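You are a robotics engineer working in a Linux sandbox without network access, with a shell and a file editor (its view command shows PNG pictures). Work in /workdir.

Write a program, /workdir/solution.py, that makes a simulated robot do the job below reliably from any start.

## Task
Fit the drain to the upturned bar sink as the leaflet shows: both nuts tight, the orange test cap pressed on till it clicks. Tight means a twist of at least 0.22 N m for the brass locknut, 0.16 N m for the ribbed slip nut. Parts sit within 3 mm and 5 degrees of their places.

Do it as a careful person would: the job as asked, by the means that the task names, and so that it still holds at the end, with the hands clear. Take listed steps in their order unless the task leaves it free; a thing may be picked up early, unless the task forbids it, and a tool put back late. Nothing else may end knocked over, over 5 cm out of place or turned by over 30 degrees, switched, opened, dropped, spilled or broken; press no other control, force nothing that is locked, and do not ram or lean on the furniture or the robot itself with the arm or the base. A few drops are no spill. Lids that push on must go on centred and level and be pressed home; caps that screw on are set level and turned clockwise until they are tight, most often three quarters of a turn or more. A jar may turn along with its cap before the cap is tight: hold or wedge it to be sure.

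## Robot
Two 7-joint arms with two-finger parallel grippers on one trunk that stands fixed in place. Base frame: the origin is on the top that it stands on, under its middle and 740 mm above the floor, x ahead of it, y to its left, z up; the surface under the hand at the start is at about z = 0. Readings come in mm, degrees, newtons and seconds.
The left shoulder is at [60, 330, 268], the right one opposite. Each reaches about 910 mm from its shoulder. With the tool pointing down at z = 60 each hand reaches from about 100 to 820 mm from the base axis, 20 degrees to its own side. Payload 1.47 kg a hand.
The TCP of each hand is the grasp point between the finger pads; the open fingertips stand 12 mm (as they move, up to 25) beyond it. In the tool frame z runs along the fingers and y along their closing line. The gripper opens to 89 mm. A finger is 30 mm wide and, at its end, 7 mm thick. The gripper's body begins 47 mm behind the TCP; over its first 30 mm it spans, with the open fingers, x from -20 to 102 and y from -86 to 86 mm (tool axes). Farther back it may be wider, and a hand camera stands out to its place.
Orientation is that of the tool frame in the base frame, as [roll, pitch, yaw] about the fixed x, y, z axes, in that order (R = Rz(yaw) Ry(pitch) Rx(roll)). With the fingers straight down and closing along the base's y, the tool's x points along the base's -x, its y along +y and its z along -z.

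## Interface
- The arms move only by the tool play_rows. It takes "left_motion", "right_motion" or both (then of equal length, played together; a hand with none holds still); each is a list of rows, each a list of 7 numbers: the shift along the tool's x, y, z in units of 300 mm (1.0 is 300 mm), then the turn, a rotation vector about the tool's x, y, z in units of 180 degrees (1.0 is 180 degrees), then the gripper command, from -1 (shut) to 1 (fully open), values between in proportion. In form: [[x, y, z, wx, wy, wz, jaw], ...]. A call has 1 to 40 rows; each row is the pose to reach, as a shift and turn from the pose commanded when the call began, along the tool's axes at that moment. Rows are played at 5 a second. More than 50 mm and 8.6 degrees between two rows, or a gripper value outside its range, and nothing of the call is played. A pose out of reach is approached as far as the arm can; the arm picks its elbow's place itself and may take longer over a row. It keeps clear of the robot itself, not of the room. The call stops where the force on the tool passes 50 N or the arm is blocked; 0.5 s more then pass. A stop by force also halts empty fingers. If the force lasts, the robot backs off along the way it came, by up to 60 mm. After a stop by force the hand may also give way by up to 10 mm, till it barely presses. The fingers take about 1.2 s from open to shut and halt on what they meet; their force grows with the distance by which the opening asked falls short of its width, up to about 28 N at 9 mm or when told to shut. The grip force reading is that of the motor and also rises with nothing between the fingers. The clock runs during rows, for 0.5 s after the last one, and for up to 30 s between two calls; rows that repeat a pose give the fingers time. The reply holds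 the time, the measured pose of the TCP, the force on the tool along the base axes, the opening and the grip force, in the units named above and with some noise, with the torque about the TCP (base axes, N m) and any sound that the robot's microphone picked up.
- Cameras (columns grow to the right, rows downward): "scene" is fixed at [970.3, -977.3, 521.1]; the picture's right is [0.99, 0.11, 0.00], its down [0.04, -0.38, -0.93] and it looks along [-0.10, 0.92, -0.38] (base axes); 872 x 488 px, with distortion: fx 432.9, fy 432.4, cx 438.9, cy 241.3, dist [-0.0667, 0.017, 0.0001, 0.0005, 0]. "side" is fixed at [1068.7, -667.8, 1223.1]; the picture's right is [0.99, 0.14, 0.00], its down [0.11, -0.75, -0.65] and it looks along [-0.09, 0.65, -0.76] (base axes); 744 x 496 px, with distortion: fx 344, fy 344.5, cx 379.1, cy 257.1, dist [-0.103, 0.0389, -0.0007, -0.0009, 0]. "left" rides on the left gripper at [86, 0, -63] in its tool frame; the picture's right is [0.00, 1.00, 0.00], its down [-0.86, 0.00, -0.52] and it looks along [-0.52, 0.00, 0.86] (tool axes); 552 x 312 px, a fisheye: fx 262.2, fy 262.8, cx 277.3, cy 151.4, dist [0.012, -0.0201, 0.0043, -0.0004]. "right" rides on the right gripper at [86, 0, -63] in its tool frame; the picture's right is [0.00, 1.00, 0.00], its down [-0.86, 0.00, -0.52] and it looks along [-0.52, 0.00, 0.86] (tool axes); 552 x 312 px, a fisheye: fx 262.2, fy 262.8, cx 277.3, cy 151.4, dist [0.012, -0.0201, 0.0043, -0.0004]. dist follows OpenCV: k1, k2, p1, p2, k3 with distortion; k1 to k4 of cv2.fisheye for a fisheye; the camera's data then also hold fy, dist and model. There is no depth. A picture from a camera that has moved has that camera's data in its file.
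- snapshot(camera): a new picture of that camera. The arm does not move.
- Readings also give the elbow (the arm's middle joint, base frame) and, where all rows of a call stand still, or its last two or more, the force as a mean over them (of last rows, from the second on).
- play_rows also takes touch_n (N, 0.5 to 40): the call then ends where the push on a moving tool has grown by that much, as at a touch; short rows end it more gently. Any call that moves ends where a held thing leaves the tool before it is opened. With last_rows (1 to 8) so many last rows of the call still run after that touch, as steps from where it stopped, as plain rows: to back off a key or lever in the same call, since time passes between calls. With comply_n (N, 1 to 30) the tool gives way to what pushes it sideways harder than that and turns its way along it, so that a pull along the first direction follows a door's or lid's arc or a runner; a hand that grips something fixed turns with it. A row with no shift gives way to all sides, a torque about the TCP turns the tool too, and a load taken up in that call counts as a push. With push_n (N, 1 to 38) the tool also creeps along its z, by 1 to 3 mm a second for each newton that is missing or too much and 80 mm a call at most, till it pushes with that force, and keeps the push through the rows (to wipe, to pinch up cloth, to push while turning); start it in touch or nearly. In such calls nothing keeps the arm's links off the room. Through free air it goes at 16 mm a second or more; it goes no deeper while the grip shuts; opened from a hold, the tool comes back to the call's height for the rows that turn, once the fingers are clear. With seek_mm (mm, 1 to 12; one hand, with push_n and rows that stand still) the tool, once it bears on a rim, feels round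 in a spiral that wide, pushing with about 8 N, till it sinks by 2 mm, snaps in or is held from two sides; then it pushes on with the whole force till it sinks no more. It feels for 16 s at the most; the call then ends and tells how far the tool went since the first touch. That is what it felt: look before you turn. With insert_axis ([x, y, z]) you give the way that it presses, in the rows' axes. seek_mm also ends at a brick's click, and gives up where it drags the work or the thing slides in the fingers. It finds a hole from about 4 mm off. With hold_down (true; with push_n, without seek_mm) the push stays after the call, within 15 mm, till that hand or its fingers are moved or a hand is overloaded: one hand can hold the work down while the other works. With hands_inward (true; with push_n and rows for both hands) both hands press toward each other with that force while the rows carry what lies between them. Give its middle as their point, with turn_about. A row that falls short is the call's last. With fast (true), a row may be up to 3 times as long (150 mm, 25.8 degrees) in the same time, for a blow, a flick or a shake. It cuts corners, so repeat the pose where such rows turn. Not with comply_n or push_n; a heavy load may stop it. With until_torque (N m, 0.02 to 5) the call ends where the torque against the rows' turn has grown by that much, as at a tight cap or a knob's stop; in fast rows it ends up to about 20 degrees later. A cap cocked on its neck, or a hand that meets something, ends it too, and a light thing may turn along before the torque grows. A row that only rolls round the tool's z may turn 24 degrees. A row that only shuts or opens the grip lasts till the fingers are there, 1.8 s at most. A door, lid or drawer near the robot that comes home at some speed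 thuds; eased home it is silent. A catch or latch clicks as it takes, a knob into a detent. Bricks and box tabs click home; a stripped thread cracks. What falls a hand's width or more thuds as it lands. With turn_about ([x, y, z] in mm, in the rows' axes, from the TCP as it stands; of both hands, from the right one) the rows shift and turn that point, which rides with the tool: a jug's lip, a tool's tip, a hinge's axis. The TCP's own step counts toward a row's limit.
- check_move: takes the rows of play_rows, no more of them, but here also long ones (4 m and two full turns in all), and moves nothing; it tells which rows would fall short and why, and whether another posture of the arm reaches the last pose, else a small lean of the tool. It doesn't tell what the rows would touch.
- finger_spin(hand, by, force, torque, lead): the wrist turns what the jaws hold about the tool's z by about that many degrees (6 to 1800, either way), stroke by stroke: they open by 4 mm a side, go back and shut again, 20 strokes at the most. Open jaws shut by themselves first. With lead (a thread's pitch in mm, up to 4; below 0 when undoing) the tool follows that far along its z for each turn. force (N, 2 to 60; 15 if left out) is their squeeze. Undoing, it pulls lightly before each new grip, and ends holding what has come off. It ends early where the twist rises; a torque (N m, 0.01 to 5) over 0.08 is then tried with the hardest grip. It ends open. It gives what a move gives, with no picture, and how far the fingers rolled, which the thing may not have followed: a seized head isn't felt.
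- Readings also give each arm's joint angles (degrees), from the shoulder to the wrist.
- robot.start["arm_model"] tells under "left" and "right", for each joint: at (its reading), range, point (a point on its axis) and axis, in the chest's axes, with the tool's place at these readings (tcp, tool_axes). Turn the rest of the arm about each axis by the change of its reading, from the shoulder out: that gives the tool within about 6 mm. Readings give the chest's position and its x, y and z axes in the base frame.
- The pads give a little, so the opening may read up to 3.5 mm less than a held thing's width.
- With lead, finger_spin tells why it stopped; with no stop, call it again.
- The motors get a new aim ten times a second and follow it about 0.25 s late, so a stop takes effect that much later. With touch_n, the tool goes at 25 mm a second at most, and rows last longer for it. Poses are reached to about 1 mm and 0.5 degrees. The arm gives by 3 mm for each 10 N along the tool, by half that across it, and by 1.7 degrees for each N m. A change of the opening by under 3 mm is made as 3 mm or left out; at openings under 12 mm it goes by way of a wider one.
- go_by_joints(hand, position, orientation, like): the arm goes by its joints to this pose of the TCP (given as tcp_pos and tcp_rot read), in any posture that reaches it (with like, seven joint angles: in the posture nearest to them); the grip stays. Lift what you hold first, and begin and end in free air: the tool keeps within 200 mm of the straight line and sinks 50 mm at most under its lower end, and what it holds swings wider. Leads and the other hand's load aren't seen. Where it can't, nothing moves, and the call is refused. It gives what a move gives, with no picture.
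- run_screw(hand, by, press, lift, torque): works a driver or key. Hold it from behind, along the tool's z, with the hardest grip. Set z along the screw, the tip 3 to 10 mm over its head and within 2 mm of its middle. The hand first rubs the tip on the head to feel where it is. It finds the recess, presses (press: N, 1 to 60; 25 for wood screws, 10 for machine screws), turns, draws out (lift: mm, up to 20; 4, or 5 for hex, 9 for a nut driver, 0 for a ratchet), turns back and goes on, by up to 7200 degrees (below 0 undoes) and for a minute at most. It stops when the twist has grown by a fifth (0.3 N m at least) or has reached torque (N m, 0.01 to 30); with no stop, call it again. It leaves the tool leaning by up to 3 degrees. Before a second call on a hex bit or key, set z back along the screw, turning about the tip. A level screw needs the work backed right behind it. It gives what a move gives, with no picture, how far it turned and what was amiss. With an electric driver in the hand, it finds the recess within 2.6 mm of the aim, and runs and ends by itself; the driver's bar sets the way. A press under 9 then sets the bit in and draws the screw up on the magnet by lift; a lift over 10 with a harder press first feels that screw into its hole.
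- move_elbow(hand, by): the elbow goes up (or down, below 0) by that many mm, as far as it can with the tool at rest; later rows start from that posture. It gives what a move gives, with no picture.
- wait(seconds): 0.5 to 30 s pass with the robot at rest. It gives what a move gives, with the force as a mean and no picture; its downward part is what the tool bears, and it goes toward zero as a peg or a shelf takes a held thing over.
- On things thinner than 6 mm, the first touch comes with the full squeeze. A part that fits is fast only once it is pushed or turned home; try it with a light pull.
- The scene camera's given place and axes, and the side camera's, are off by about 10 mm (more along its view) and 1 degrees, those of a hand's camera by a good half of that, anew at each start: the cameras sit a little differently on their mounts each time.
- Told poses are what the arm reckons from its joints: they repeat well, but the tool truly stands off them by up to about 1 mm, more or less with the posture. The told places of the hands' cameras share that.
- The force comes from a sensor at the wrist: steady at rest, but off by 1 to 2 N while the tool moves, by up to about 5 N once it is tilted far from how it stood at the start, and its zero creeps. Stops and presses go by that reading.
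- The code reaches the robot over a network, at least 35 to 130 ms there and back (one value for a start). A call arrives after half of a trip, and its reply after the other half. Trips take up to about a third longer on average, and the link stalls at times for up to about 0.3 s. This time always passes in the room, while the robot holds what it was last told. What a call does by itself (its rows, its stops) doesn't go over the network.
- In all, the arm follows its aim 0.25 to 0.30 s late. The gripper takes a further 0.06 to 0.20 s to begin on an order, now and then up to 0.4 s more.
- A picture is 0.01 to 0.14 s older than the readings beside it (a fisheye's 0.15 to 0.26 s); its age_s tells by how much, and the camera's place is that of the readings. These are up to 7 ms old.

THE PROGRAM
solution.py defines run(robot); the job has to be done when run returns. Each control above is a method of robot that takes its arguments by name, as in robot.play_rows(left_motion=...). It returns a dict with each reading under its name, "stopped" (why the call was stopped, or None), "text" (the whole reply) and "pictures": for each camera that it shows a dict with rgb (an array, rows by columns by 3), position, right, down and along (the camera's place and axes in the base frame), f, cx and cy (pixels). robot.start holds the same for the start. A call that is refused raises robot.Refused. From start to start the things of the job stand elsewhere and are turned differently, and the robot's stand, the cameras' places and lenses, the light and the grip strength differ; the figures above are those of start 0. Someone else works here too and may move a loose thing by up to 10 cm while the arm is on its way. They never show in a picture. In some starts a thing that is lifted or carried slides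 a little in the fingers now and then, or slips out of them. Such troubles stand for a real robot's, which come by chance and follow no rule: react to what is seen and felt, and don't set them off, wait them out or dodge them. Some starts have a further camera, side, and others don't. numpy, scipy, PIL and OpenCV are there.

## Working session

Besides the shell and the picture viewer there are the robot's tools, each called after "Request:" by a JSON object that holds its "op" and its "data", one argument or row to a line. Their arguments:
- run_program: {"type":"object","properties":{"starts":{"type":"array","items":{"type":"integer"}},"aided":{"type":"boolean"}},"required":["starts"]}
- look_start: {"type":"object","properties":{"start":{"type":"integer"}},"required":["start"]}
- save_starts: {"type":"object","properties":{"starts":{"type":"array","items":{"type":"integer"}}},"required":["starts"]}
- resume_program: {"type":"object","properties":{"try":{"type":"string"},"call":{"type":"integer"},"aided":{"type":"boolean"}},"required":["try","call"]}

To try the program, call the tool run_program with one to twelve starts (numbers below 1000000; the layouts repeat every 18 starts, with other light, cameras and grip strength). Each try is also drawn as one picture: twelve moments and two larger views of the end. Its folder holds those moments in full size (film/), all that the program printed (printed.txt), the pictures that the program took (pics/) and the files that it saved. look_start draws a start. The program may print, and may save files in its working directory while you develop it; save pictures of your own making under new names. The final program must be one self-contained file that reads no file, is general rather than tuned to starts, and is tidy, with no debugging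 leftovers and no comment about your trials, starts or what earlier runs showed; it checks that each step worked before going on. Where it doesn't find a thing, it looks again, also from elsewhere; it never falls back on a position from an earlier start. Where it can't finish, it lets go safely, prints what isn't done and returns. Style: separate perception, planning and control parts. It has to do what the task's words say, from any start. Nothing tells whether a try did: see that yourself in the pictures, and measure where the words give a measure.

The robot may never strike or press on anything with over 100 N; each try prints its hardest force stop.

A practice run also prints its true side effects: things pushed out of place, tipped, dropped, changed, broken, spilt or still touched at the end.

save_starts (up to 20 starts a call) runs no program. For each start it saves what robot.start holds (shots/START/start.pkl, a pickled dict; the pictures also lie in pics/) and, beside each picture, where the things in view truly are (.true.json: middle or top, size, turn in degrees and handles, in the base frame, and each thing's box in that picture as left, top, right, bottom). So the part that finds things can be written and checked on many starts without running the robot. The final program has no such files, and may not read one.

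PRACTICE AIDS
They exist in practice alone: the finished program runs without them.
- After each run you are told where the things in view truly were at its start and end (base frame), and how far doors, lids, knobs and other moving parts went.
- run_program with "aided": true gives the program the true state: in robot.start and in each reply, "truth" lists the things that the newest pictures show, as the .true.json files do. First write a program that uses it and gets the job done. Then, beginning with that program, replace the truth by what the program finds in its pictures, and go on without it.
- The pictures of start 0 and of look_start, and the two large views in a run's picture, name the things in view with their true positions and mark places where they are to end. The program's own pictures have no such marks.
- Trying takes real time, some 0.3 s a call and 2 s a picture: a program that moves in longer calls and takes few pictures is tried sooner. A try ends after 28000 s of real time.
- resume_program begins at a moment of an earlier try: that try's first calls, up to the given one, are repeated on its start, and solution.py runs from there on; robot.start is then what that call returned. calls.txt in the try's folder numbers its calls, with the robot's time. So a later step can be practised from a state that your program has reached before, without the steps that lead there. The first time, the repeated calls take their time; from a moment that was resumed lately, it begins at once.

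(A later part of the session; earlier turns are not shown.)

```bash
cd /workdir; cat src/d_kin.py src/e_plan.py
```

```text
# Capsules round the right arm's links at zero joint angles: link, two ends (from the shoulder), radius.
LINK_CAPSULES = [
    (0, (0, 30, 0), (0, 85, 0), 48), (1, (0, 85, 0), (0, 85, 85), 47), (1, (0, 85, 85), (0, 0, 110), 48),
    (1, (0, 0, 110), (0, 0, 200), 46), (2, (0, 0, 200), (52, 0, 293), 46), (2, (52, 0, 293), (52, -75, 293), 45),
    (3, (52, -75, 293), (-15, -75, 360), 43), (3, (-15, -75, 360), (-25, 0, 385), 43),
    (3, (-25, 0, 385), (-25, 0, 476), 42), (4, (-25, 0, 476), (-25, -55, 570), 41),
    (4, (-25, -55, 570), (-25, -55, 635), 41), (5, (-25, 0, 635), (-101, 0, 635), 41),
    (5, (-101, 0, 635), (-101, 0, 732), 41)]
# Capsules round the hand in the tool frame: body, knuckles, camera, its bracket, the box opposite.
HAND_CAPSULES = [
    ((0, 0, -150), (0, 0, -88), 42), ((0, -68, -62), (0, 68, -62), 19), ((88, -12, -66), (88, 12, -66), 20),
    ((40, 0, -100), (85, 0, -75), 15), ((-45, 0, -105), (-45, 0, -85), 22)]
# Capsules round the open fingers and what they may hold; these count only on the way through free air.
FINGER_CAPSULES = [((0, -55, -45), (0, -48, 8), 16), ((0, 55, -45), (0, 48, 8), 16), ((0, 0, 10), (0, 0, 30), 32)]
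JOINT_MARGIN = 9.0
JOINT_SWEEP = vec(1, 1, 0.8, 0.8, 0.4, 0.4, 0.2)


def balls_along(a, b, radius):
    return np.linspace(a, b, int(np.linalg.norm(np.subtract(b, a)) / (0.7 * radius)) + 2)


class Kinematics:
    """One arm's chain of joints and the spheres that enclose it; postures are rows of seven angles."""

    def __init__(self, start, hand):
        model = start["arm_model"][hand]
        origin, chest = np.array(start["chest position"], float), np.array(start["chest axes"], float).T
        self.points = np.array(model["point"], float) @ chest.T + origin
        self.axes = unit(np.array(model["axis"], float)) @ chest.T
        self.limits = np.array(model["range"], float) + vec(JOINT_MARGIN, -JOINT_MARGIN)
        rot, shift = (a[0] for a in self.frames(-np.array([model["at"]], float)))
        self.points = np.einsum("jab,jb->ja", rot, self.points) + shift
        self.axes = np.einsum("jab,jb->ja", rot, self.axes)
        self.tcp = rot[6] @ (chest @ model["tcp"] + origin) + shift[6]
        self.tool = Rotation.from_matrix(rot[6] @ chest @ np.array(model["tool_axes"], float).T).as_matrix()
        self.shoulder = self.points[0]
        mirror = vec(1, 1 if hand == "right" else -1, 1)
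        self.capsules = [(link, self.shoulder + mirror * a, self.shoulder + mirror * b, r) for link, a, b, r in LINK_CAPSULES]
        self.capsules += [(6, self.tcp + self.tool @ a, self.tcp + self.tool @ b, r) for a, b, r in HAND_CAPSULES + FINGER_CAPSULES]
        balls = [(link, centre, r) for link, a, b, r in self.capsules for centre in balls_along(a, b, r)]
        self.ball_link, self.ball_centre, self.ball_radius = (np.array(column) for column in zip(*balls))
        self.finger_ball_count = sum(len(balls_along(*capsule)) for capsule in FINGER_CAPSULES)
        self.column = Block.capsule(at_height(self.shoulder, 0), self.shoulder, 55)

    def frames(self, postures):
        count = len(postures)
        rot, shift = np.empty((count, 7, 3, 3)), np.empty((count, 7, 3))
        r, s = np.tile(np.eye(3), (count, 1, 1)), np.zeros((count, 3))
        for j in range(7):
            k = np.cross(np.eye(3), self.axes[j])
            angle = np.radians(postures[:, j])[:, None, None]
            step = np.eye(3) + np.sin(angle) * k + (1 - np.cos(angle)) * (k @ k)
            s = s + np.einsum("nab,nb->na", r, self.points[j] - step @ self.points[j])
            r = r @ step
            rot[:, j], shift[:, j] = r, s
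        return rot, shift

    def pose(self, posture):
        rot, shift = self.frames(np.atleast_2d(posture))
        return Pose(rot[0, 6] @ self.tcp + shift[0, 6], rot[0, 6] @ self.tool)

    def step_to(self, postures, tool):
        """One least-motion step of each posture towards a tool pose, and the error (mm) before it."""
        rot, shift = self.frames(postures)
        tcp = rot[:, 6] @ self.tcp + shift[:, 6]
        error = np.hstack([(tool.centre - tcp) / 1000, np.radians(turn_between(rot[:, 6] @ self.tool, tool.axes))])
        axes = np.einsum("njab,jb->nja", rot, self.axes)
        levers = (tcp[:, None] - np.einsum("njab,jb->nja", rot, self.points) - shift) / 1000
        jacobian = np.concatenate([np.cross(axes, levers), axes], axis=2)
        gram = np.swapaxes(jacobian, 1, 2) @ jacobian + 1e-5 * np.eye(6)
        step = np.degrees((jacobian @ np.linalg.solve(gram, error[..., None]))[..., 0])
        step /= np.maximum(np.abs(step).max(axis=1, keepdims=True) / 25.0, 1.0)
        return postures + step, np.linalg.norm(error * vec(1000, 1000, 1000, 200, 200, 200), axis=1)

    def in_range(self, postures):
        return np.all((postures > self.limits[:, 0]) & (postures < self.limits[:, 1]), axis=-1)

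    def may_reach(self, tool):
        return np.linalg.norm(tool.centre - 269 * tool.axis - self.shoulder) < 725

    def postures_for(self, tool):
        """A spread of elbow-up postures that all put the tool at this pose."""
        sign = self.axes[0, 2]
        aim = bearing(tool.centre - 269 * tool.axis - self.shoulder)
        wrist = wrap(sign * (aim - bearing(np.cross(tool.axes[:, 1], -UP))))
        seeds = np.array([(first, lean, wrap(sign * aim - first), 110, 0, 70, wrist)
                          for first in range(-165, 166, 15) for lean in (-45, -15, 15, 45)], float)
        for _ in range(14):
            seeds, error = self.step_to(seeds, tool)
        seeds = wrap(seeds)
        seeds = seeds[(error < 0.5) & self.in_range(seeds) & (seeds[:, 3] > 30) & (np.abs(seeds[:, 4]) < 120)]
        return seeds[np.unique(np.round(seeds[:, :3] / 7), axis=0, return_index=True)[1]]

    def follow(self, postures, start, end):
        """The postures (steps by starts by joints) that rows between two poses lead through, and which arrive."""
        trail, good = [], np.ones(len(postures), bool)
        for tool in poses_between(start, end, 25, 10):
            for _ in range(3):
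                postures, error = self.step_to(postures, tool)
            good &= (error < 1.0) & np.all((postures > self.limits[:, 0] - 4) & (postures < self.limits[:, 1] + 4), axis=1)
            trail.append(postures)
        return np.array(trail), good

    def balls(self, postures):
        rot, shift = self.frames(postures)
        return np.einsum("nsab,sb->nsa", rot[:, self.ball_link], self.ball_centre) + shift[:, self.ball_link]

    def blocks(self, posture, margin=15.0):
        """This arm as obstacles for the other one."""
        rot, shift = (a[0] for a in self.frames(np.array([posture], float)))
        return [self.column] + [Block.capsule(rot[j] @ a + shift[j], rot[j] @ b + shift[j], r + margin)
                                for j, a, b, r in self.capsules]

    def gaps(self, postures, blocks, fingers=True):
        """For each posture, its gap to the arm's own base and to each of the blocks."""
        used = slice(None if fingers else -self.finger_ball_count)
        balls, radii, links = self.balls(postures)[:, used], self.ball_radius[used], self.ball_link[used]
        low, high = balls.min(axis=0), balls.max(axis=0)
        gaps = np.full((len(postures), len(blocks) + 1), 100.0)
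        for i, block in enumerate(blocks):
            extent = np.abs(block.axes) @ block.half + block.radius + 100.0
            close = np.all((block.centre + extent > low) & (block.centre - extent < high), axis=1)
            if close.any():
                gaps[:, i] = (block.distance(balls[:, close]) - radii[close]).min(axis=1)
        far, near = links >= 4, links <= 1
        squares = np.sum(balls ** 2, axis=2)
        own = np.sqrt(squares[:, far, None] + squares[:, None, near] - 2 * balls[:, far] @ np.swapaxes(balls[:, near], 1, 2))
        own = np.minimum((own - radii[near]).min(axis=2), self.column.distance(balls[:, far])) - radii[far] - 10.0
        gaps[:, -1] = own.min(axis=1)
        return np.minimum(gaps, 100.0)

    def shoulder_room(self, start, blocks):
        """A test for postures: whether the upper arm can get to them from the start without squeezing past a block."""
        def cell_of(postures):
            return tuple(np.round((postures[..., :2] + (180, 120)) / 3).astype(int).T)

        balls, radii = self.upper_arm
        free = np.min([(block.distance(balls) - radii).min(axis=1) for block in blocks], axis=0).reshape(121, 81) > 13
        nearest = ndimage.distance_transform_edt(~free, return_distances=False, return_indices=True)
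        regions = ndimage.label(free)[0]
        own = regions == regions[tuple(nearest[(slice(None), *cell_of(start))])]
        return lambda postures: own[cell_of(postures)]

    @cached_property
    def upper_arm(self):
        """Centres and radii of the upper arm's spheres, for the first two joints in steps of three degrees."""
        postures = np.array([(first, second, 0, 0, 0, 0, 0) for first in range(-180, 181, 3) for second in range(-120, 121, 3)], float)
        return self.balls(postures)[:, self.ball_link <= 1], self.ball_radius[self.ball_link <= 1]

    def clearance(self, postures, blocks, fingers=True):
        return self.gaps(postures, blocks, fingers).min(axis=1)


def poses_between(start, end, step, degrees):
    """Evenly spaced tool poses after `start` up to `end`, on a straight line."""
    change = np.concatenate([end.centre - start.centre, turn_between(start.axes, end.axes)])
    count = int(max(np.linalg.norm(change[:3]) / step, np.linalg.norm(change[3:]) / degrees)) + 1
    return [start.nudged(change * (i + 1) / count) for i in range(count)]


def joint_line(a, b):
    return a + (b - a) * np.linspace(0, 1, int(np.abs(b - a).max() / 2.5) + 2)[:, None]


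def find_route(kin, start, goal, blocks, margin, tries=1500):
    """Postures from start to goal whose joint-space segments keep the margin, or None (RRT-connect)."""
    ends = np.array([start, goal])
    allowance = np.minimum(kin.clearance(ends, blocks) - 1.0, margin)

    def clear_count(line):
        away = np.abs(line[:, None] - ends).max(axis=2)
        need = np.minimum((allowance + 0.6 * np.maximum(away - 3.0, 0.0)).min(axis=1), margin)
        bad = np.flatnonzero(kin.clearance(line, blocks) < need)
        return bad[0] if len(bad) else len(line)

    def is_clear(a, b):
        line = joint_line(a, b)
        return clear_count(line) == len(line)

    def grow(tree, target):
        nodes = np.array([node for node, _ in tree])
        parent = int(np.argmin(((nodes - target) ** 2) @ vec(4, 4, 2, 2, 0.5, 0.5, 0.1)))
        line = joint_line(nodes[parent], target)
        count = clear_count(line)
        if count < len(line) and count < 4:
            return None
        tree.append((line[-1] if count == len(line) else line[count - 2], parent))
        return count == len(line)

    def trace(tree):
        index, nodes = len(tree) - 1, []
        while index is not None:
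            node, index = tree[index]
            nodes.append(node)
        return nodes

    if is_clear(start, goal):
        return [goal]
    random = np.random.default_rng(1)
    trees = [(start, None)], [(goal, None)]
    for attempt in range(tries):
        first, second = trees[attempt % 2], trees[1 - attempt % 2]
        seed = first[random.integers(len(first))][0] if random.random() < 0.6 else start + (goal - start) * random.random()
        target = np.clip(seed + random.normal(size=7) * vec(30, 18, 35, 20, 20, 20, 20), *kin.limits.T)
        if grow(first, target) is not None and grow(second, first[-1][0]):
            route = trace(trees[0])[::-1] + trace(trees[1])[1:]
            break
    else:
        return None
    for _ in range(120):
        if len(route) < 3:
            break
        i, j = np.sort(random.choice(len(route) - 1, 2, replace=False))
        a, b = (route[k] + (route[k + 1] - route[k]) * random.random() for k in (i, j))
        if is_clear(a, b):
            route = route[:i + 1] + [a, b] + route[j + 1:]
    short, i = [], 0
    while i < len(route) - 1:
        i = next(j for j in range(len(route) - 1, i, -1) if j == i + 1 or is_clear(route[i], route[j]))
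        short.append(route[i])
    return short


def evenly_spaced(route, count):
    lengths = np.concatenate([[0], np.cumsum(np.linalg.norm(np.diff(route, axis=0) * JOINT_SWEEP, axis=1) + 1e-6)])
    return np.column_stack([np.interp(np.linspace(0, lengths[-1], count), lengths, joint) for joint in np.transpose(route)])


def widen(kin, route, blocks, count=33, rounds=120):
    """The route, pushed away from the blocks like an elastic band."""
    route = evenly_spaced(route, count)
    smoothing = np.linalg.inv(np.eye(count - 2) * 5 - 2 * np.eye(count - 2, k=1) - 2 * np.eye(count - 2, k=-1))
    for pace in np.linspace(2.0, 0.2, rounds):
        probes = route[1:-1, None] + np.vstack([np.zeros(7), 0.3 * np.eye(7)])
        gaps = kin.gaps(probes.reshape(-1, 7), blocks).reshape(count - 2, 8, -1)
        urge = np.exp(-np.maximum(gaps[:, :1], 5.0) / 9.0)
        push = np.sum((gaps[:, 1:] - gaps[:, :1]) / 0.3 * urge, axis=2) + 0.02 * np.diff(route, 2, axis=0)
        step = smoothing @ push / JOINT_SWEEP
        route[1:-1] = np.clip(route[1:-1] + pace * step / max(np.abs(step).max(), 0.2), *kin.limits.T)
        route = evenly_spaced(route, count)
    return route


class Setback(Exception):
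    """A step did not work out; it may be tried again."""


class NoWay(Setback):
    """No safe way was found to make a move, and it was not made."""


def leaflet_face(leaflet):
    """Frame at the middle of the leaflet's top edge: y along that edge, z down the slope."""
    down = unit(vec(LEAFLET_FRONT - LEAFLET_BACK, 0, -LEAFLET_HEIGHT))
    return Pose(vec(LEAFLET_BACK, 0, LEAFLET_HEIGHT), frame_on(down)).carried_by(leaflet)


@dataclass
class Cell:
    """What has been seen of the workplace."""
    bench: Pose = None    # front left corner of the top; x points out at the front
    leaflet: Pose = None  # middle of its footprint; x points the way it faces
    sink: Pose = None     # middle of the spigot's top
    board: Pose = None    # middle of the footprint of the board with the two pegs
    loose: dict = field(default_factory=dict)
    fitted: dict = field(default_factory=dict)
    unhooked: bool = False
    rail_passed: bool = False

    def stack(self):
        """The spigot and what is on it, as (shape, pose), lowest first."""
        return [(SPIGOT, self.sink)] + [(part.shape, pose) for part, pose in self.fitted.items()]

    def stack_top(self):
        return max(pose.centre[2] + shape.high for shape, pose in self.stack())

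    def centre_on_stack(self, part, height):
        yaw = bearing(self.fitted.get(part, self.sink).axes[:, 0])
        self.fitted[part] = Pose(at_height(self.sink.centre, height), turn(UP, yaw))

    def rests_well(self, part):
        """Whether the part lies level round the spigot, no higher than it does when let go there."""
        pose = self.fitted[part]
        return part.seat - 2.8 < pose.centre[2] < part.rest + 2.8 and pose.tilt < 6 and gap_xy(pose.centre, self.sink.centre) < 3

    def is_seated(self, part):
        return self.rests_well(part) and self.fitted[part].centre[2] < part.seat + 2.8

    def rail(self, rise=0.0):
        """The rod that stands out from the stud behind the bench; with `rise`, also the air above it."""
        return Block(self.bench.place(vec(-700, -330, 458 + rise / 2)), vec(0, 190, rise / 2), self.bench.axes, 10.0)

    def room_blocks(self):
        blocks = [Block.capsule((-30, 0, 80), (-175, 0, 700), 32)]
        if self.bench is not None:
            stud = Block(self.bench.place(vec(-690, 342, 500)), vec(50, 490, 1000), self.bench.axes)
            lamp = Block(self.bench.place(vec(-1085, -328, 400)), vec(90, 120, 400), self.bench.axes)
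            blocks += [self.rail(300.0 * self.rail_passed), stud, lamp]
        return blocks

    def leaflet_blocks(self):
        if self.leaflet is None:
            return [Block(vec(200, 15, 0), vec(100, 285, LEAFLET_HEIGHT + 5))]
        face, length = leaflet_face(self.leaflet), np.hypot(LEAFLET_FRONT - LEAFLET_BACK, LEAFLET_HEIGHT)
        return [Block(face.place(vec(0, 0, length / 2)), vec(3, LEAFLET_HALF, length / 2), face.axes),
                Block(face.centre, vec(0, LEAFLET_HALF, 0), face.axes, 15.0),
                Block(self.leaflet.place(vec(-35, 0, 50)), vec(60, LEAFLET_HALF, 50), self.leaflet.axes)]

    def bowl(self, margin=0.0):
        half = vec(BOWL_HALF - 20, BOWL_HALF - 20, BOWL_TOP - 20)
        return Block(at_height(self.sink.centre, 0), half, self.sink.axes, 20.0 + margin)

    def screens(self):
        """The big things that hide the bench top."""
        return [self.rim(10), self.bowl(), *self.leaflet_blocks()]

    def solid_blocks(self, leaflet=True):
        """What the arms keep off at all times. The hand works close to bench and bowl, so these are drawn small."""
        work = [] if self.sink is None else [Block(vec(0, 0, -20), vec(2000, 2000, 10)), self.bowl(-10)]
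        return self.room_blocks() + work + (self.leaflet_blocks() if leaflet else [])

    def part_blocks(self, but=None):
        pegs = [] if self.board is None else [Block(self.board.place(peg), PEG_HALF, cylinder=True) for peg in PEGS]
        return pegs + [part.shape.bounds(pose) for part, pose in self.loose.items() if part != but]

    def board_blocks(self):
        return [] if self.board is None else [Block(self.board.centre, BOARD_HALF, self.board.axes)]

    def tops(self):
        """The bench and the board on it, which loose parts lie on."""
        return [Block(vec(0, 0, -50), vec(2000, 2000, 50)), *self.board_blocks()]

    def rim(self, height):
        return Block(at_height(self.sink.centre, 0), vec(RIM_HALF, RIM_HALF, height), self.sink.axes)

    def is_free(self, points, margin):
        """Whether the points lie on the bare bench top, this far from its edges and from all that stands on it."""
        local = self.bench.local(points)[..., :2]
        on_bench = np.all((local < -2 * margin) & (local > 2 * margin - vec(BENCH_DEPTH, BENCH_WIDTH)))
        blocks = [self.rim(BOWL_TOP), *self.board_blocks(), *self.part_blocks(), *self.leaflet_blocks()]
        return on_bench and all(block.distance(points).min() > margin for block in blocks)

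    def move_sink(self, pose):
        self.fitted = {part: at.within(self.sink).carried_by(pose) for part, at in self.fitted.items()}
        self.sink = pose

    def air_blocks(self):
        """What is kept clear of on the way from one place to another."""
        if self.sink is None:
            return [Block(np.zeros(3), vec(2000, 2000, 150))]
        column = Block.capsule(at_height(self.sink.centre, 0), at_height(self.sink.centre, self.stack_top() - 20), 30)
        return [Block(np.zeros(3), vec(2000, 2000, 45)), self.bowl(15), column] + self.part_blocks()


def hand_gap(tool, opening, blocks):
    """Smallest gap between the hand, with the fingers this far open, and the blocks."""
    centres, radii = finger_balls(opening)
    for a, b, radius in HAND_CAPSULES:
        balls = balls_along(a, b, radius)
        centres, radii = np.vstack([centres, balls]), np.append(radii, [radius] * len(balls))
    return min((block.distance(tool.place(centres)) - radii).min() for block in blocks)


@dataclass
class Option:
    """One way to do a step: the first pose is reached through free air, the others by straight moves."""
    cost: float
    poses: list
    scope: float = 0.0  # of a grasp: mm that the hand may stop short; of a wrench: degrees in a stroke


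@dataclass
class Plan:
    cost: float
    arm: object
    posture: np.ndarray
    option: Option


class Planner:
    """Chooses arm, posture and route so that nothing but the fingers comes near anything."""
    SAFE_GAP, GOOD_GAP = 12.0, 40.0

    def __init__(self, cell, arms):
        self.cell, self.arms = cell, arms

    def other(self, arm):
        return next(other for other in self.arms if other is not arm)

    def blocks_for(self, arm, leaflet=True):
        other = self.other(arm)
        return self.cell.solid_blocks(leaflet) + other.kin.blocks(other.posture)

    def gaps_along(self, arm, postures, poses, blocks):
        """For each posture at the first pose: the arm's least gap on straight moves through the rest."""
        gaps = arm.kin.clearance(postures, blocks, fingers=False)
        for start, end in zip(poses, poses[1:]):
            trail, good = arm.kin.follow(postures, start, end)
            along = arm.kin.clearance(trail.reshape(-1, 7), blocks, fingers=False).reshape(len(trail), -1)
            gaps, postures = np.where(good, np.minimum(gaps, along.min(axis=0)), -100.0), trail[-1]
        return gaps

    def rate(self, arm, option, blocks, in_room):
        """The best posture for an option, as a plan, or None."""
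        if not all(arm.kin.may_reach(pose) for pose in option.poses):
            return None
        postures = arm.kin.postures_for(option.poses[0])
        if len(postures):
            postures = postures[(arm.kin.clearance(postures, blocks) > self.SAFE_GAP) & in_room(postures)]
        if not len(postures):
            return None
        gaps = self.gaps_along(arm, postures, option.poses, blocks)
        postures, gaps = postures[gaps > self.SAFE_GAP], gaps[gaps > self.SAFE_GAP]
        if not len(postures):
            return None
        ways = np.linspace(arm.posture, postures, 10)[1:-1]
        way_gaps = arm.kin.clearance(ways.reshape(-1, 7), blocks).reshape(len(ways), -1).min(axis=0)
        other = self.other(arm)
        elbow_gaps = self.gaps_along(arm, postures, option.poses, other.kin.blocks(other.posture)[:10])
        costs = (option.cost + 0.6 * np.maximum(self.GOOD_GAP - gaps, 0) + np.clip(15 - way_gaps, 0, 30)
                 + np.clip(30 - elbow_gaps, 0, 60)
                 + 0.1 * np.maximum(50 - postures[:, 3], 0) + 0.03 * np.abs(postures[:, 4])
                 + np.abs(postures - arm.posture) @ vec(0.03, 0.03, 0.02, 0.0, 0.02, 0.0, 0.01))
        return Plan(costs.min(), arm, postures[np.argmin(costs)], option)

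    def plans(self, options, arms, leaflet=True, keep_off=()):
        """Yields workable plans, the best first. An arm that is in the way is expected to make room."""
        blocks, found = self.cell.solid_blocks(leaflet) + list(keep_off), []
        fixed = self.cell.room_blocks() + self.cell.leaflet_blocks()
        rooms = [arm.kin.shoulder_room(arm.posture, fixed) for arm in arms]
        for option in sorted(options, key=lambda option: option.cost):
            while found and found[-1].cost < option.cost + 3.0:
                yield found.pop()
            rated = [self.rate(arm, option, blocks + [self.other(arm).kin.column], room) for arm, room in zip(arms, rooms)]
            found = sorted(found + [plan for plan in rated if plan], key=lambda plan: -plan.cost)
        yield from reversed(found)

    def least_cost(self, options, arms):
        return next((plan.cost for plan in self.plans(options, arms)), np.inf)

    def route(self, arm, posture):
        blocks = self.blocks_for(arm) + self.cell.air_blocks()
        for margin, tries in ((30, 150), (20, 400), (12, 800), (7, 1500)):
            route = find_route(arm.kin, arm.posture, posture, blocks, margin, tries)
            if route:
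                return route
        raise NoWay("no route was found")
```

```bash
cd /workdir; cat src/f_grasp.py src/g_arm.py src/h_mover.py
```

```text
PRE_OPEN, PINCH_OPENING = 15.0, 40.0
TAMPS = ((44.0, 117.0), (50.0, 0.0))  # openings, and how low the spigot lets the fingertips go with each
STANDOFFS = (115.0, 50.0)
PALM = 47.0
STROKE_RESERVE = 30.0
DRAG = 40.0
WASHER_LEAN = 17.0  # with more, the fingers meet the spigot before the washer's collar is in it
SLANTS = ((50, 0), (58, 2), (42, 4), (68, 6), (80, 12), (90, 16), (100, 22), (115, 44), (130, 48))
CAMERA_PLACE, CAMERA_AXIS = vec(86, 0, -63), unit(vec(-0.52, 0, 0.86))


def leaning(yaw, lean):
    """Tool orientation with the camera on the side `yaw`, and the fingers tipped towards that side by `lean`."""
    return pointing_down(yaw) @ turn((0, lean, 0))


def view_options(target, distance, yaw, lean, freedom=30):
    """Tool poses from which the hand's camera has the target in the middle, as near to the given view as may be."""
    options = []
    for turned, tipped, nearer in itertools.product(range(-freedom, freedom + 1, 15), (0, -12, 12, 24), (0, 0.12)):
        axes = leaning(yaw + turned, lean + tipped)
        tool = Pose(target - axes @ (CAMERA_PLACE + distance * (1 - nearer) * CAMERA_AXIS), axes)
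        options.append(Option(0.3 * abs(turned) + 0.5 * abs(tipped) + 60 * nearer, [tool]))
    return options


def floor_under(part, pose):
    """Height that the fingertips may go down to beside a part; astride the rings' rails that is their board."""
    level = min(LEVELS, key=lambda height: abs(height - part.shape.lowest(pose)))
    return BOARD_TOP if level == RAIL_TOP and not part.offset else level


def grasp_pose(part, pose, axes, floor):
    """Tool pose that holds the part with this orientation, and how far the fingertips then reach past its band."""
    band = pose.place(vec(0, 0, part.band)) + part.offset * axes[:, 1]
    corner = 15.0 * abs(axes[2, 0]) + (part.width / 2 + 7) * abs(axes[2, 1])
    overlap = min(part.overlap[0], (band[2] - corner - floor - (0.0 if part in RINGS else 1.5)) / -axes[2, 2])
    return Pose(band - axes[:, 2] * (fingertip(part.width) - overlap), axes), overlap


def lying_orientations(pose, slants):
    """Tool orientations that close across a lying tube, at the given angles to its axis, each with what it costs."""
    side = unit(np.cross(UP, pose.axis))
    for (slant, cost), flip in itertools.product(slants, (1, -1)):
        down = turn(side, -slant) @ -pose.axis
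        yield np.column_stack([np.cross(flip * side, down), flip * side, down]), cost


def upright_orientations(cell, part, pose, across):
    """Tool orientations whose closing line is square to the part's axis, each with what it costs.

    `across` is the bearing at which the fingers had best close, if there is one.
    """
    if part.shape.flats:
        yaws = bearing(pose.axes[:, 0]) + 22.5 + np.arange(0, 360, 45)
    else:
        yaws = np.arange(0, 360, 15) + (bearing((cell.board or cell.bench).axes[:, 0]) if across is None else across)
    for yaw, lean in itertools.product(yaws, (0, 12, -12, 24, -24, 36, -36)):
        closing = unit(np.cross(-pose.axis, heading(yaw)))
        axes = np.column_stack([np.cross(closing, -pose.axis), closing, -pose.axis]) @ turn((0, lean, 0))
        askew = 0.0 if across is None else abs(wrap(yaw - 90 - across, 180))
        if axes[2, 2] < -0.72 and askew < 28:
            yield axes, 0.9 * abs(lean) + 0.6 * askew + 40 * abs(closing[2])


def grasp_options(cell, part, across=None, failed=()):
    """Ways to take a loose part; those like the tool poses that have failed cost more."""
    pose, options = cell.loose[part], []
    lowest = floor_under(part, pose)
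    blocks = cell.part_blocks(but=part) + [cell.bowl(-10 if lowest == BOWL_TOP else 0)]
    if gap_xy(pose.centre, cell.sink.centre) > 12:
        blocks += [shape.bounds(at) for shape, at in cell.stack()]
    for axes, cost in lying_orientations(pose, SLANTS) if pose.tilt > 60 else upright_orientations(cell, part, pose, across):
        for floor in sorted({lowest, max(lowest, BOARD_TOP)}):
            tool, overlap = grasp_pose(part, pose, axes, floor)
            poses = [tool.drawn_back(distance) for distance in STANDOFFS] + [tool]
            near = blocks + (cell.board_blocks() if floor < BOARD_TOP else [])
            gap = min(hand_gap(at, part.width + PRE_OPEN, near) for at in (poses[1], tool.drawn_back(25), tool))
            repeats = sum((axes[:, 1] @ other.axes[:, 1]) ** 4 for other in failed if gap_xy(other.centre, tool.centre) < 25)
            if overlap >= part.overlap[1] and gap > 1.5:
                options.append(Option(cost + max(15 - gap, 0) + 15 * (floor > lowest) + 40 * repeats, poses, overlap - part.overlap[1]))
                break
    return options


def drag_options(cell, part):
    """Ways to put a corner of the shut fingers in or on a part by the bowl and draw it out: above, near, down and away."""
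    pose, blocks, options = cell.loose[part], [cell.bowl(), *cell.part_blocks(but=part)], []
    local = cell.sink.local(pose.centre)[:2]
    if not 0 < np.abs(local).max() - BOWL_HALF < 70 or pose.centre[2] > 50:
        return []
    out = cell.sink.axes[:, :2] @ (np.sign(local) * (np.abs(local) == np.abs(local).max()))
    slack = max(part.shape.profile[:, 0].min() - 5, 0) if pose.tilt < 60 else 0.0
    for askew, lean in itertools.product((0, 20, -20, 40, -40), (-20, -28, 40, 48)):
        axes = leaning(bearing(out) + askew + 180 * (lean > 0), lean)
        down = Pose(at_height(pose.centre, -3) - axes @ vec(-15 * np.sign(lean), 0, fingertip(0)), axes)
        near, away = down.raised(2 * pose.centre[2] + 12), Pose(down.centre + (DRAG + slack) * out, axes)
        gap = min(hand_gap(at, 0.0, blocks) for at in (near, down, away))
        if gap > 1.5:
            options.append(Option(0.2 * abs(askew) + max(15 - gap, 0), [near.drawn_back(130), near, down, away]))
    return options


def lay_down_options(cell, part, held, origin):
    """Ways to lay a part on the bare bench near where it was taken, turned to any side."""
    lying, options = part.flattened(held.carried_by(origin)), []
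    rest = lying.centre[2] - part.shape.lowest(lying)
    for offset, angle in itertools.product(disc(380, 45), range(0, 360, 45)):
        pose = Pose(at_height(lying.centre + offset, rest), turn(UP, angle) @ lying.axes)
        if cell.is_free(pose.place(np.outer((-25, 0, 25), UP)), 42):
            tool = Pose(np.zeros(3)).within(held).carried_by(pose)
            options.append(Option(np.linalg.norm(offset) / 4, [tool.raised(110), tool.raised(15), tool]))
    return options


def tool_holding(held, centre, yaw):
    """Tool pose that puts a part, held at `held` in the tool frame, upright at `centre`; the fingers close along yaw - 90."""
    side = unit(vec(0, 1, 0) - held.axis * held.axis[1])
    axes = turn(UP, yaw) @ np.array([np.cross(held.axis, side), -side, held.axis])
    return Pose(centre - axes @ held.centre, axes)


def lowering(cell, part, held, target, yaw):
    """Tool poses that bring a held part down on the stack: high enough to see, just over the top, and at the lowest."""
    top = cell.stack_top()
    over, near, down = (tool_holding(held, at_height(target, z), yaw) for z in (top - part.shape.low + 60, top - part.shape.low + 8, part.release[0]))
    palm = down.centre[2] + (PALM - 5) * -down.axis[2] - 20 * abs(down.axes[2, 0])
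    return [over, near, down.raised(max(top - palm, 0.0) if part is SLIP_NUT else 0.0)]


def vantage(part, held, tool, point):
    """The nearest pose behind the given one from which the hand's camera sees the point past the held part."""
    back = -unit(at_height(tool.axis, 0))
    axes = turn(np.cross(back, UP), max(130 - tool.tilt, 0)) @ tool.axes
    for distance in range(0, 240, 15):
        at = Pose(tool.centre + distance * back, axes)
        hidden = part.shape.bounds(held.carried_by(at)).hides(point, at.place(CAMERA_PLACE))
        if not hidden and unit(at.local(point) - CAMERA_PLACE) @ CAMERA_AXIS > 0.9:
            return Pose(at.centre + min(distance, 25) * back, axes)
    return tool


def place_options(cell, part, held, failed_yaws=()):
    """Ways to put a held part on the stack. Their poses: where to look from, then those of the lowering."""
    top, options = at_height(cell.sink.centre, cell.stack_top()), []
    for yaw in range(0, 360, 30):
        poses = lowering(cell, part, held, top, yaw)
        repeats = sum(abs(wrap(yaw - failed)) < 50 for failed in failed_yaws)
        if hand_gap(poses[-1], part.width, [cell.bowl()]) > 0:
            options.append(Option(20.0 * repeats, [vantage(part, held, poses[0], top), *poses]))
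    return options


def probe_groups(part):
    """Where a part is tried round the aim, nearest first. Its place is less sure along the pads (x) than across them."""
    grid = 1.7 * part.play * np.array([(i + j / 2, 0.866 * j, 0) for i, j in itertools.product(range(-7, 8), repeat=2)])
    far = np.linalg.norm(grid / vec(1.65, 1, 1), axis=1)
    grid, far = grid[np.argsort(far)], np.sort(far)
    return [grid[(far >= low) & (far < high)] for low, high in ((0, 0.1), (0, 1.5), (1.5, 2.5), (2.5, 3.4))]


def wrench_pose(part, nut, yaw):
    """Tool pose whose fingers hold a nut on the spigot."""
    thread = THREADS[part]
    axes = leaning(yaw, thread.lean)
    return Pose(nut - axes[:, 2] * (fingertip(part.width) - thread.overlap), axes)


def wrench_options(part, pose):
    """Ways to reach a nut and to turn it through a stroke. Their poses: far, near, holding, and along the stroke."""
    yaws = bearing(pose.axes[:, 0]) + 22.5 + np.arange(0, 360, 45) if part.shape.flats else np.arange(0, 360, 20)
    options = []
    for (rank, stroke), yaw in itertools.product(enumerate(THREADS[part].strokes), yaws):
        arc = [wrench_pose(part, pose.centre, yaw - angle) for angle in np.arange(0, stroke + STROKE_RESERVE + 1, 30)]
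        options.append(Option(12.0 * rank, [arc[0].drawn_back(100).raised(50), arc[0].drawn_back(55), *arc], stroke))
    return options


def press_options(top):
    """Shut fingertips straight down on a point: high above it, just above it, and pressing."""
    return [Option(0.0, [Pose(top + UP * (fingertip(0) + rise), pointing_down(yaw)) for rise in (70, 6, -15)]) for yaw in range(0, 360, 30)]


def tamp_options(cell, part, askew):
    """Fingertips astride the spigot, over a ring that is hung up: above it, near it, and down in two stages.

    One finger is best over the ring's high side, or `askew` degrees round from there.
    """
    tips = [(TAMPS[0][0], SPIGOT_TOP + 45), (TAMPS[0][0], SPIGOT_TOP + 5)]
    tips += [(opening, max(lowest, part.rest + part.shape.high - 1)) for opening, lowest in TAMPS]
    options = []
    for angle in range(0, 360, 30):
        axes = pointing_down(bearing(cell.fitted[part].axis) + 90 + askew + angle)
        poses = [Pose(at_height(cell.sink.centre, z + fingertip(opening)), axes) for opening, z in tips]
        options.append(Option(0.4 * abs(wrap(angle, 180)), poses))
    return options


def pinch_options(leaflet, shift):
    """Ways to pinch the leaflet's top edge and to slide it along that edge."""
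    face, options = leaflet_face(leaflet), []
    for along, side, swing in itertools.product((-40, -100, -160), (90, -90), (0, 20, -20, 40, -40)):
        axes = face.axes @ turn(UP, side) @ turn((0, swing, 0))
        tool = Pose(face.place(vec(0, along, 18)) - fingertip(0) * axes[:, 2], axes)
        options.append(Option(0.15 * abs(swing), [tool.drawn_back(90), tool, Pose(tool.centre + shift, axes)]))
    return options


def is_hooked(cell, kin, posture):
    """Whether the arm reaches forward over the rod behind the bench, with its elbow behind it and well short of its free end."""
    rod = cell.rail(300.0)
    elbow = (kin.balls(posture[None])[0, kin.ball_link == 2][-1] - rod.centre) @ rod.axes
    return kin.clearance(posture[None], [rod])[0] < 0 and elbow[0] < 0 and elbow[1] > 70 - rod.half[1]


def unhooking(posture):
    """Postures that lead the left arm's elbow round the rod's free end, leaning back while the shoulder swings."""
    return np.array([posture, (min(posture[0], 0), -58, 0, 120, 0, 70, 0.8 * posture[6]), (-72, -70, 0, 103, 0, 64, 0.4 * posture[6]),
                     (-105, -67, 15, 102, 0, 62, 0.2 * posture[6]), (-110, -40, 70, 105, 10, 62, 0), (-125, -22, 120, 105, 15, 60, 0)])


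def leaflet_shift(cell, kin, route):
    """The least slide of the leaflet along its edge that takes it out of the route's way."""
    postures = evenly_spaced(route, 80)
    for distance in range(0, 200, 10):
        shift = -distance * cell.leaflet.axes[:, 1]
        moved = replace(cell, leaflet=Pose(cell.leaflet.centre + shift, cell.leaflet.axes))
        if kin.gaps(postures, moved.leaflet_blocks())[:, :-1].min() > 18:
            return shift
    raise Setback("the leaflet cannot be moved out of the left arm's way")


class Arm:
    """Control of one arm. It keeps the last readings and the pose that was last commanded."""

    def __init__(self, robot, readings, name):
        self.robot, self.readings, self.name = robot, readings, name
        self.kin = Kinematics(readings, name)
        self.aim, self.asked_opening = self.tool, self.opening
        self.mount = self.wood = None
        self.snaps = 0

    def reading(self, key):
        return np.array(self.readings[f"{self.name}_{key}"], float)

    @property
    def tool(self):
        return Pose(self.reading("tcp_pos"), Rotation.from_euler("xyz", self.reading("tcp_rot"), degrees=True).as_matrix())

    @property
    def posture(self):
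        return self.reading("joint angles")

    @property
    def opening(self):
        return float(self.reading("width"))

    @property
    def force(self):
        return self.reading("ft_force")

    def twist_about(self, point):
        """Torque (N m) with which the tool is held back when it turns clockwise about an upright line through the point."""
        return (self.reading("wrist_torque") + np.cross(self.tool.centre - point, self.force) / 1000)[2]

    def call(self, control, **arguments):
        try:
            reply = getattr(self.robot, control)(**arguments)
        except self.robot.Refused as refusal:
            raise NoWay(f"{control} was refused: {refusal}") from refusal
        self.readings.update(reply)
        self.snaps += any(line.startswith("heard") and ("snap" in line or "click" in line) for line in reply["text"].splitlines())
        return reply

    def play(self, poses, **options):
        """Lead the tool through the poses, one a row. Returns why it stopped early, or None."""
        jaw = float(np.clip(self.asked_opening / 44.4 - 1, -1, 1))
        for first in range(0, len(poses), 40):
            steps = [pose.within(self.aim) for pose in poses[first:first + 40]]
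            rows = [[*map(float, step.centre / 300), *map(float, turn_between(np.eye(3), step.axes) / 180), jaw] for step in steps]
            reply = self.call("play_rows", **{f"{self.name}_motion": rows}, **options)
            stopped = reply["stopped"] or ("out of reach" if "out of reach" in reply["text"] else None)
            self.aim = self.tool if stopped else poses[first:first + 40][-1]
            if stopped:
                return stopped
        return None

    def head_for(self, goal, step, **options):
        """Go straight towards the goal; open fingers go on when something that they brushed comes free of them."""
        for _ in range(3):
            stopped = self.play(poses_between(self.aim, goal, step, 8.0), **options)
            if not (stopped and "left the tool" in stopped and self.asked_opening):
                break
        return stopped

    def move(self, goal, step=25.0):
        stopped = self.head_for(goal, step)
        if stopped:
            raise Setback(f"the {self.name} arm was stopped: {stopped}")

    def feel(self, goal, step=1.5, force=3.5):
        """Move slowly towards the goal until something is touched; whether that happened."""
        return self.head_for(goal, step, touch_n=force) is not None

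    def settle(self, goal):
        """Move there, and work off what the arm falls short by."""
        self.move(goal)
        for _ in range(3):
            miss = np.concatenate([goal.centre - self.tool.centre, turn_between(self.tool.axes, goal.axes)])
            if np.linalg.norm(miss[:3]) < 0.35:
                break
            self.move(self.aim.nudged(0.8 * miss))

    def shift(self, offset, step=25.0):
        self.move(Pose(self.aim.centre + offset, self.aim.axes), step)

    def grip(self, opening):
        if opening != self.asked_opening:
            self.asked_opening = opening
            self.play([self.aim])

    def go_by_joints(self, posture):
        goal = self.kin.pose(posture)
        angles = Rotation.from_matrix(goal.axes).as_euler("xyz", degrees=True)
        stopped = self.call("go_by_joints", hand=self.name, position=goal.centre.tolist(), orientation=angles.tolist(),
                            like=posture.tolist())["stopped"]
        self.aim = self.tool if stopped else goal
        if stopped:
            raise Setback(f"the {self.name} arm was stopped: {stopped}")

    def rest(self, seconds=0.5):
        self.call("wait", seconds=seconds)

    def look(self, screens):
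        """A picture from the hand's camera, once the arm is at rest."""
        self.rest()
        view = View(self.robot.snapshot(camera=self.name)["pictures"][self.name], self.tool, self.opening, screens, self.wood)
        return view if self.mount is None else view.remount(self.mount)


class Mover:
    """Carries out plans: whole-arm journeys, and short straight moves that are checked beforehand."""

    def __init__(self, cell, right, left):
        self.cell, self.right, self.left, self.arms = cell, right, left, [right, left]
        self.planner = Planner(cell, self.arms)

    def look(self, arm):
        other = self.planner.other(arm)
        return arm.look(other.kin.blocks(other.posture, 0.0))

    def start(self, options, arms, leaflet=True, accept=None):
        """Bring one of the arms to the first pose of the best option that works out; returns that plan."""
        plans = (plan for plan in self.planner.plans(options, arms, leaflet) if accept is None or accept(plan.arm, plan.option))
        for plan in itertools.islice(plans, 8):
            if self.make_room(plan) and self.travel(plan.arm, plan.posture) and self.is_clear(plan.arm, plan.option.poses, leaflet):
                return plan
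        raise NoWay("no safe way there was found")

    def is_clear(self, arm, poses, leaflet=True):
        blocks, posture = self.planner.blocks_for(arm, leaflet), arm.posture[None]
        now = arm.kin.clearance(posture, blocks, fingers=False)[0]
        return self.planner.gaps_along(arm, posture, [arm.tool, *poses], blocks)[0] > min(6.0, now - 2.0)

    def move_clear(self, arm, goals):
        """Move straight to the first of the goals that the arm has room for, if there is one."""
        for goal in goals:
            if self.is_clear(arm, [goal]):
                return arm.move(goal)

    def travel(self, arm, posture):
        """Go by joints along a planned route; it is planned anew where the arm strays from it."""
        with suppress(NoWay):
            for _ in range(3):
                if all(self.follow_leg(arm, waypoint) for waypoint in self.planner.route(arm, posture)):
                    return True
        return False

    @staticmethod
    def follow_leg(arm, waypoint):
        start = arm.posture
        count = int(np.abs(waypoint - start)[:6].max() / 40) + 1
        for posture in np.linspace(start, waypoint, count + 1)[1:]:
            arm.go_by_joints(posture)
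            if np.abs(arm.posture - posture).max() > 12:
                return False
        return True

    def make_room(self, plan):
        """Send the other arm away if it is near where this plan leads; whether it is then out of the way."""
        arm, other = plan.arm, self.planner.other(plan.arm)

        def gap():
            return self.planner.gaps_along(arm, plan.posture[None], plan.option.poses, other.kin.blocks(other.posture))[0]

        near = min(np.linalg.norm(pose.centre - other.tool.centre) for pose in plan.option.poses) < 250
        way = arm.kin.clearance(joint_line(arm.posture, plan.posture), other.kin.blocks(other.posture)).min()
        if (near or way < 35 or gap() < 35) and (other is self.right or self.cell.unhooked):
            self.park(other, arm.kin.blocks(plan.posture))
        return gap() > self.planner.SAFE_GAP

    def park(self, arm, keep_off=()):
        """Put an arm away to its own side."""
        side = np.sign(arm.kin.shoulder[1])
        options = [Option(0.2 * abs(angle - 30), [Pose(at_height(arm.kin.shoulder + reach * heading(side * angle), 300), pointing_down(side * angle))])
                   for angle, reach in itertools.product((30, 10, 50, -10, -25), (480, 560))]
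        return any(self.travel(arm, plan.posture) for plan in itertools.islice(self.planner.plans(options, [arm], keep_off=keep_off), 3))

    def withdraw(self, arm):
        """Take the hand out from among the things into free air."""
        blocks = self.cell.air_blocks()
        for _ in range(8):
            if arm.kin.clearance(arm.posture[None], blocks)[0] <= 12:
                self.move_clear(arm, [arm.aim.raised(30), arm.aim.drawn_back(30)])

    def unhook(self):
        """Bring the left elbow round the rod. Its shoulder would sweep the leaflet, so the right hand holds that aside."""
        cell, left = self.cell, self.left
        if is_hooked(cell, left.kin, left.posture):
            route, home = unhooking(left.posture), cell.leaflet
            shift = leaflet_shift(cell, left.kin, route)
            if shift.any():
                self.pinch_leaflet(shift)
                self.slide_leaflet(shift)
            try:
                for posture in widen(left.kin, route, self.planner.blocks_for(left) + cell.air_blocks())[2::2]:
                    left.go_by_joints(posture)
            finally:
                if shift.any():
                    self.slide_leaflet(home.centre - cell.leaflet.centre)
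                    self.right.grip(PINCH_OPENING)
                    self.right.move(self.right.aim.drawn_back(90))
        cell.unhooked = True
        cell.rail_passed = left.kin.clearance(left.posture[None], [cell.rail(300.0)])[0] > 20

    def pinch_leaflet(self, shift):
        right = self.right
        poses = self.start(pinch_options(self.cell.leaflet, shift), [right], leaflet=False).option.poses
        right.grip(PINCH_OPENING)
        if not right.feel(poses[1], step=5.0, force=5.0):
            right.grip(0.0)
        if not 1.0 < right.opening < 8.0:
            right.grip(PINCH_OPENING)
            right.move(poses[0])
            raise Setback("the fingers did not get hold of the leaflet's edge")

    def slide_leaflet(self, shift):
        self.right.shift(shift, step=8.0)
        self.cell.leaflet = Pose(self.cell.leaflet.centre + shift, self.cell.leaflet.axes)
```

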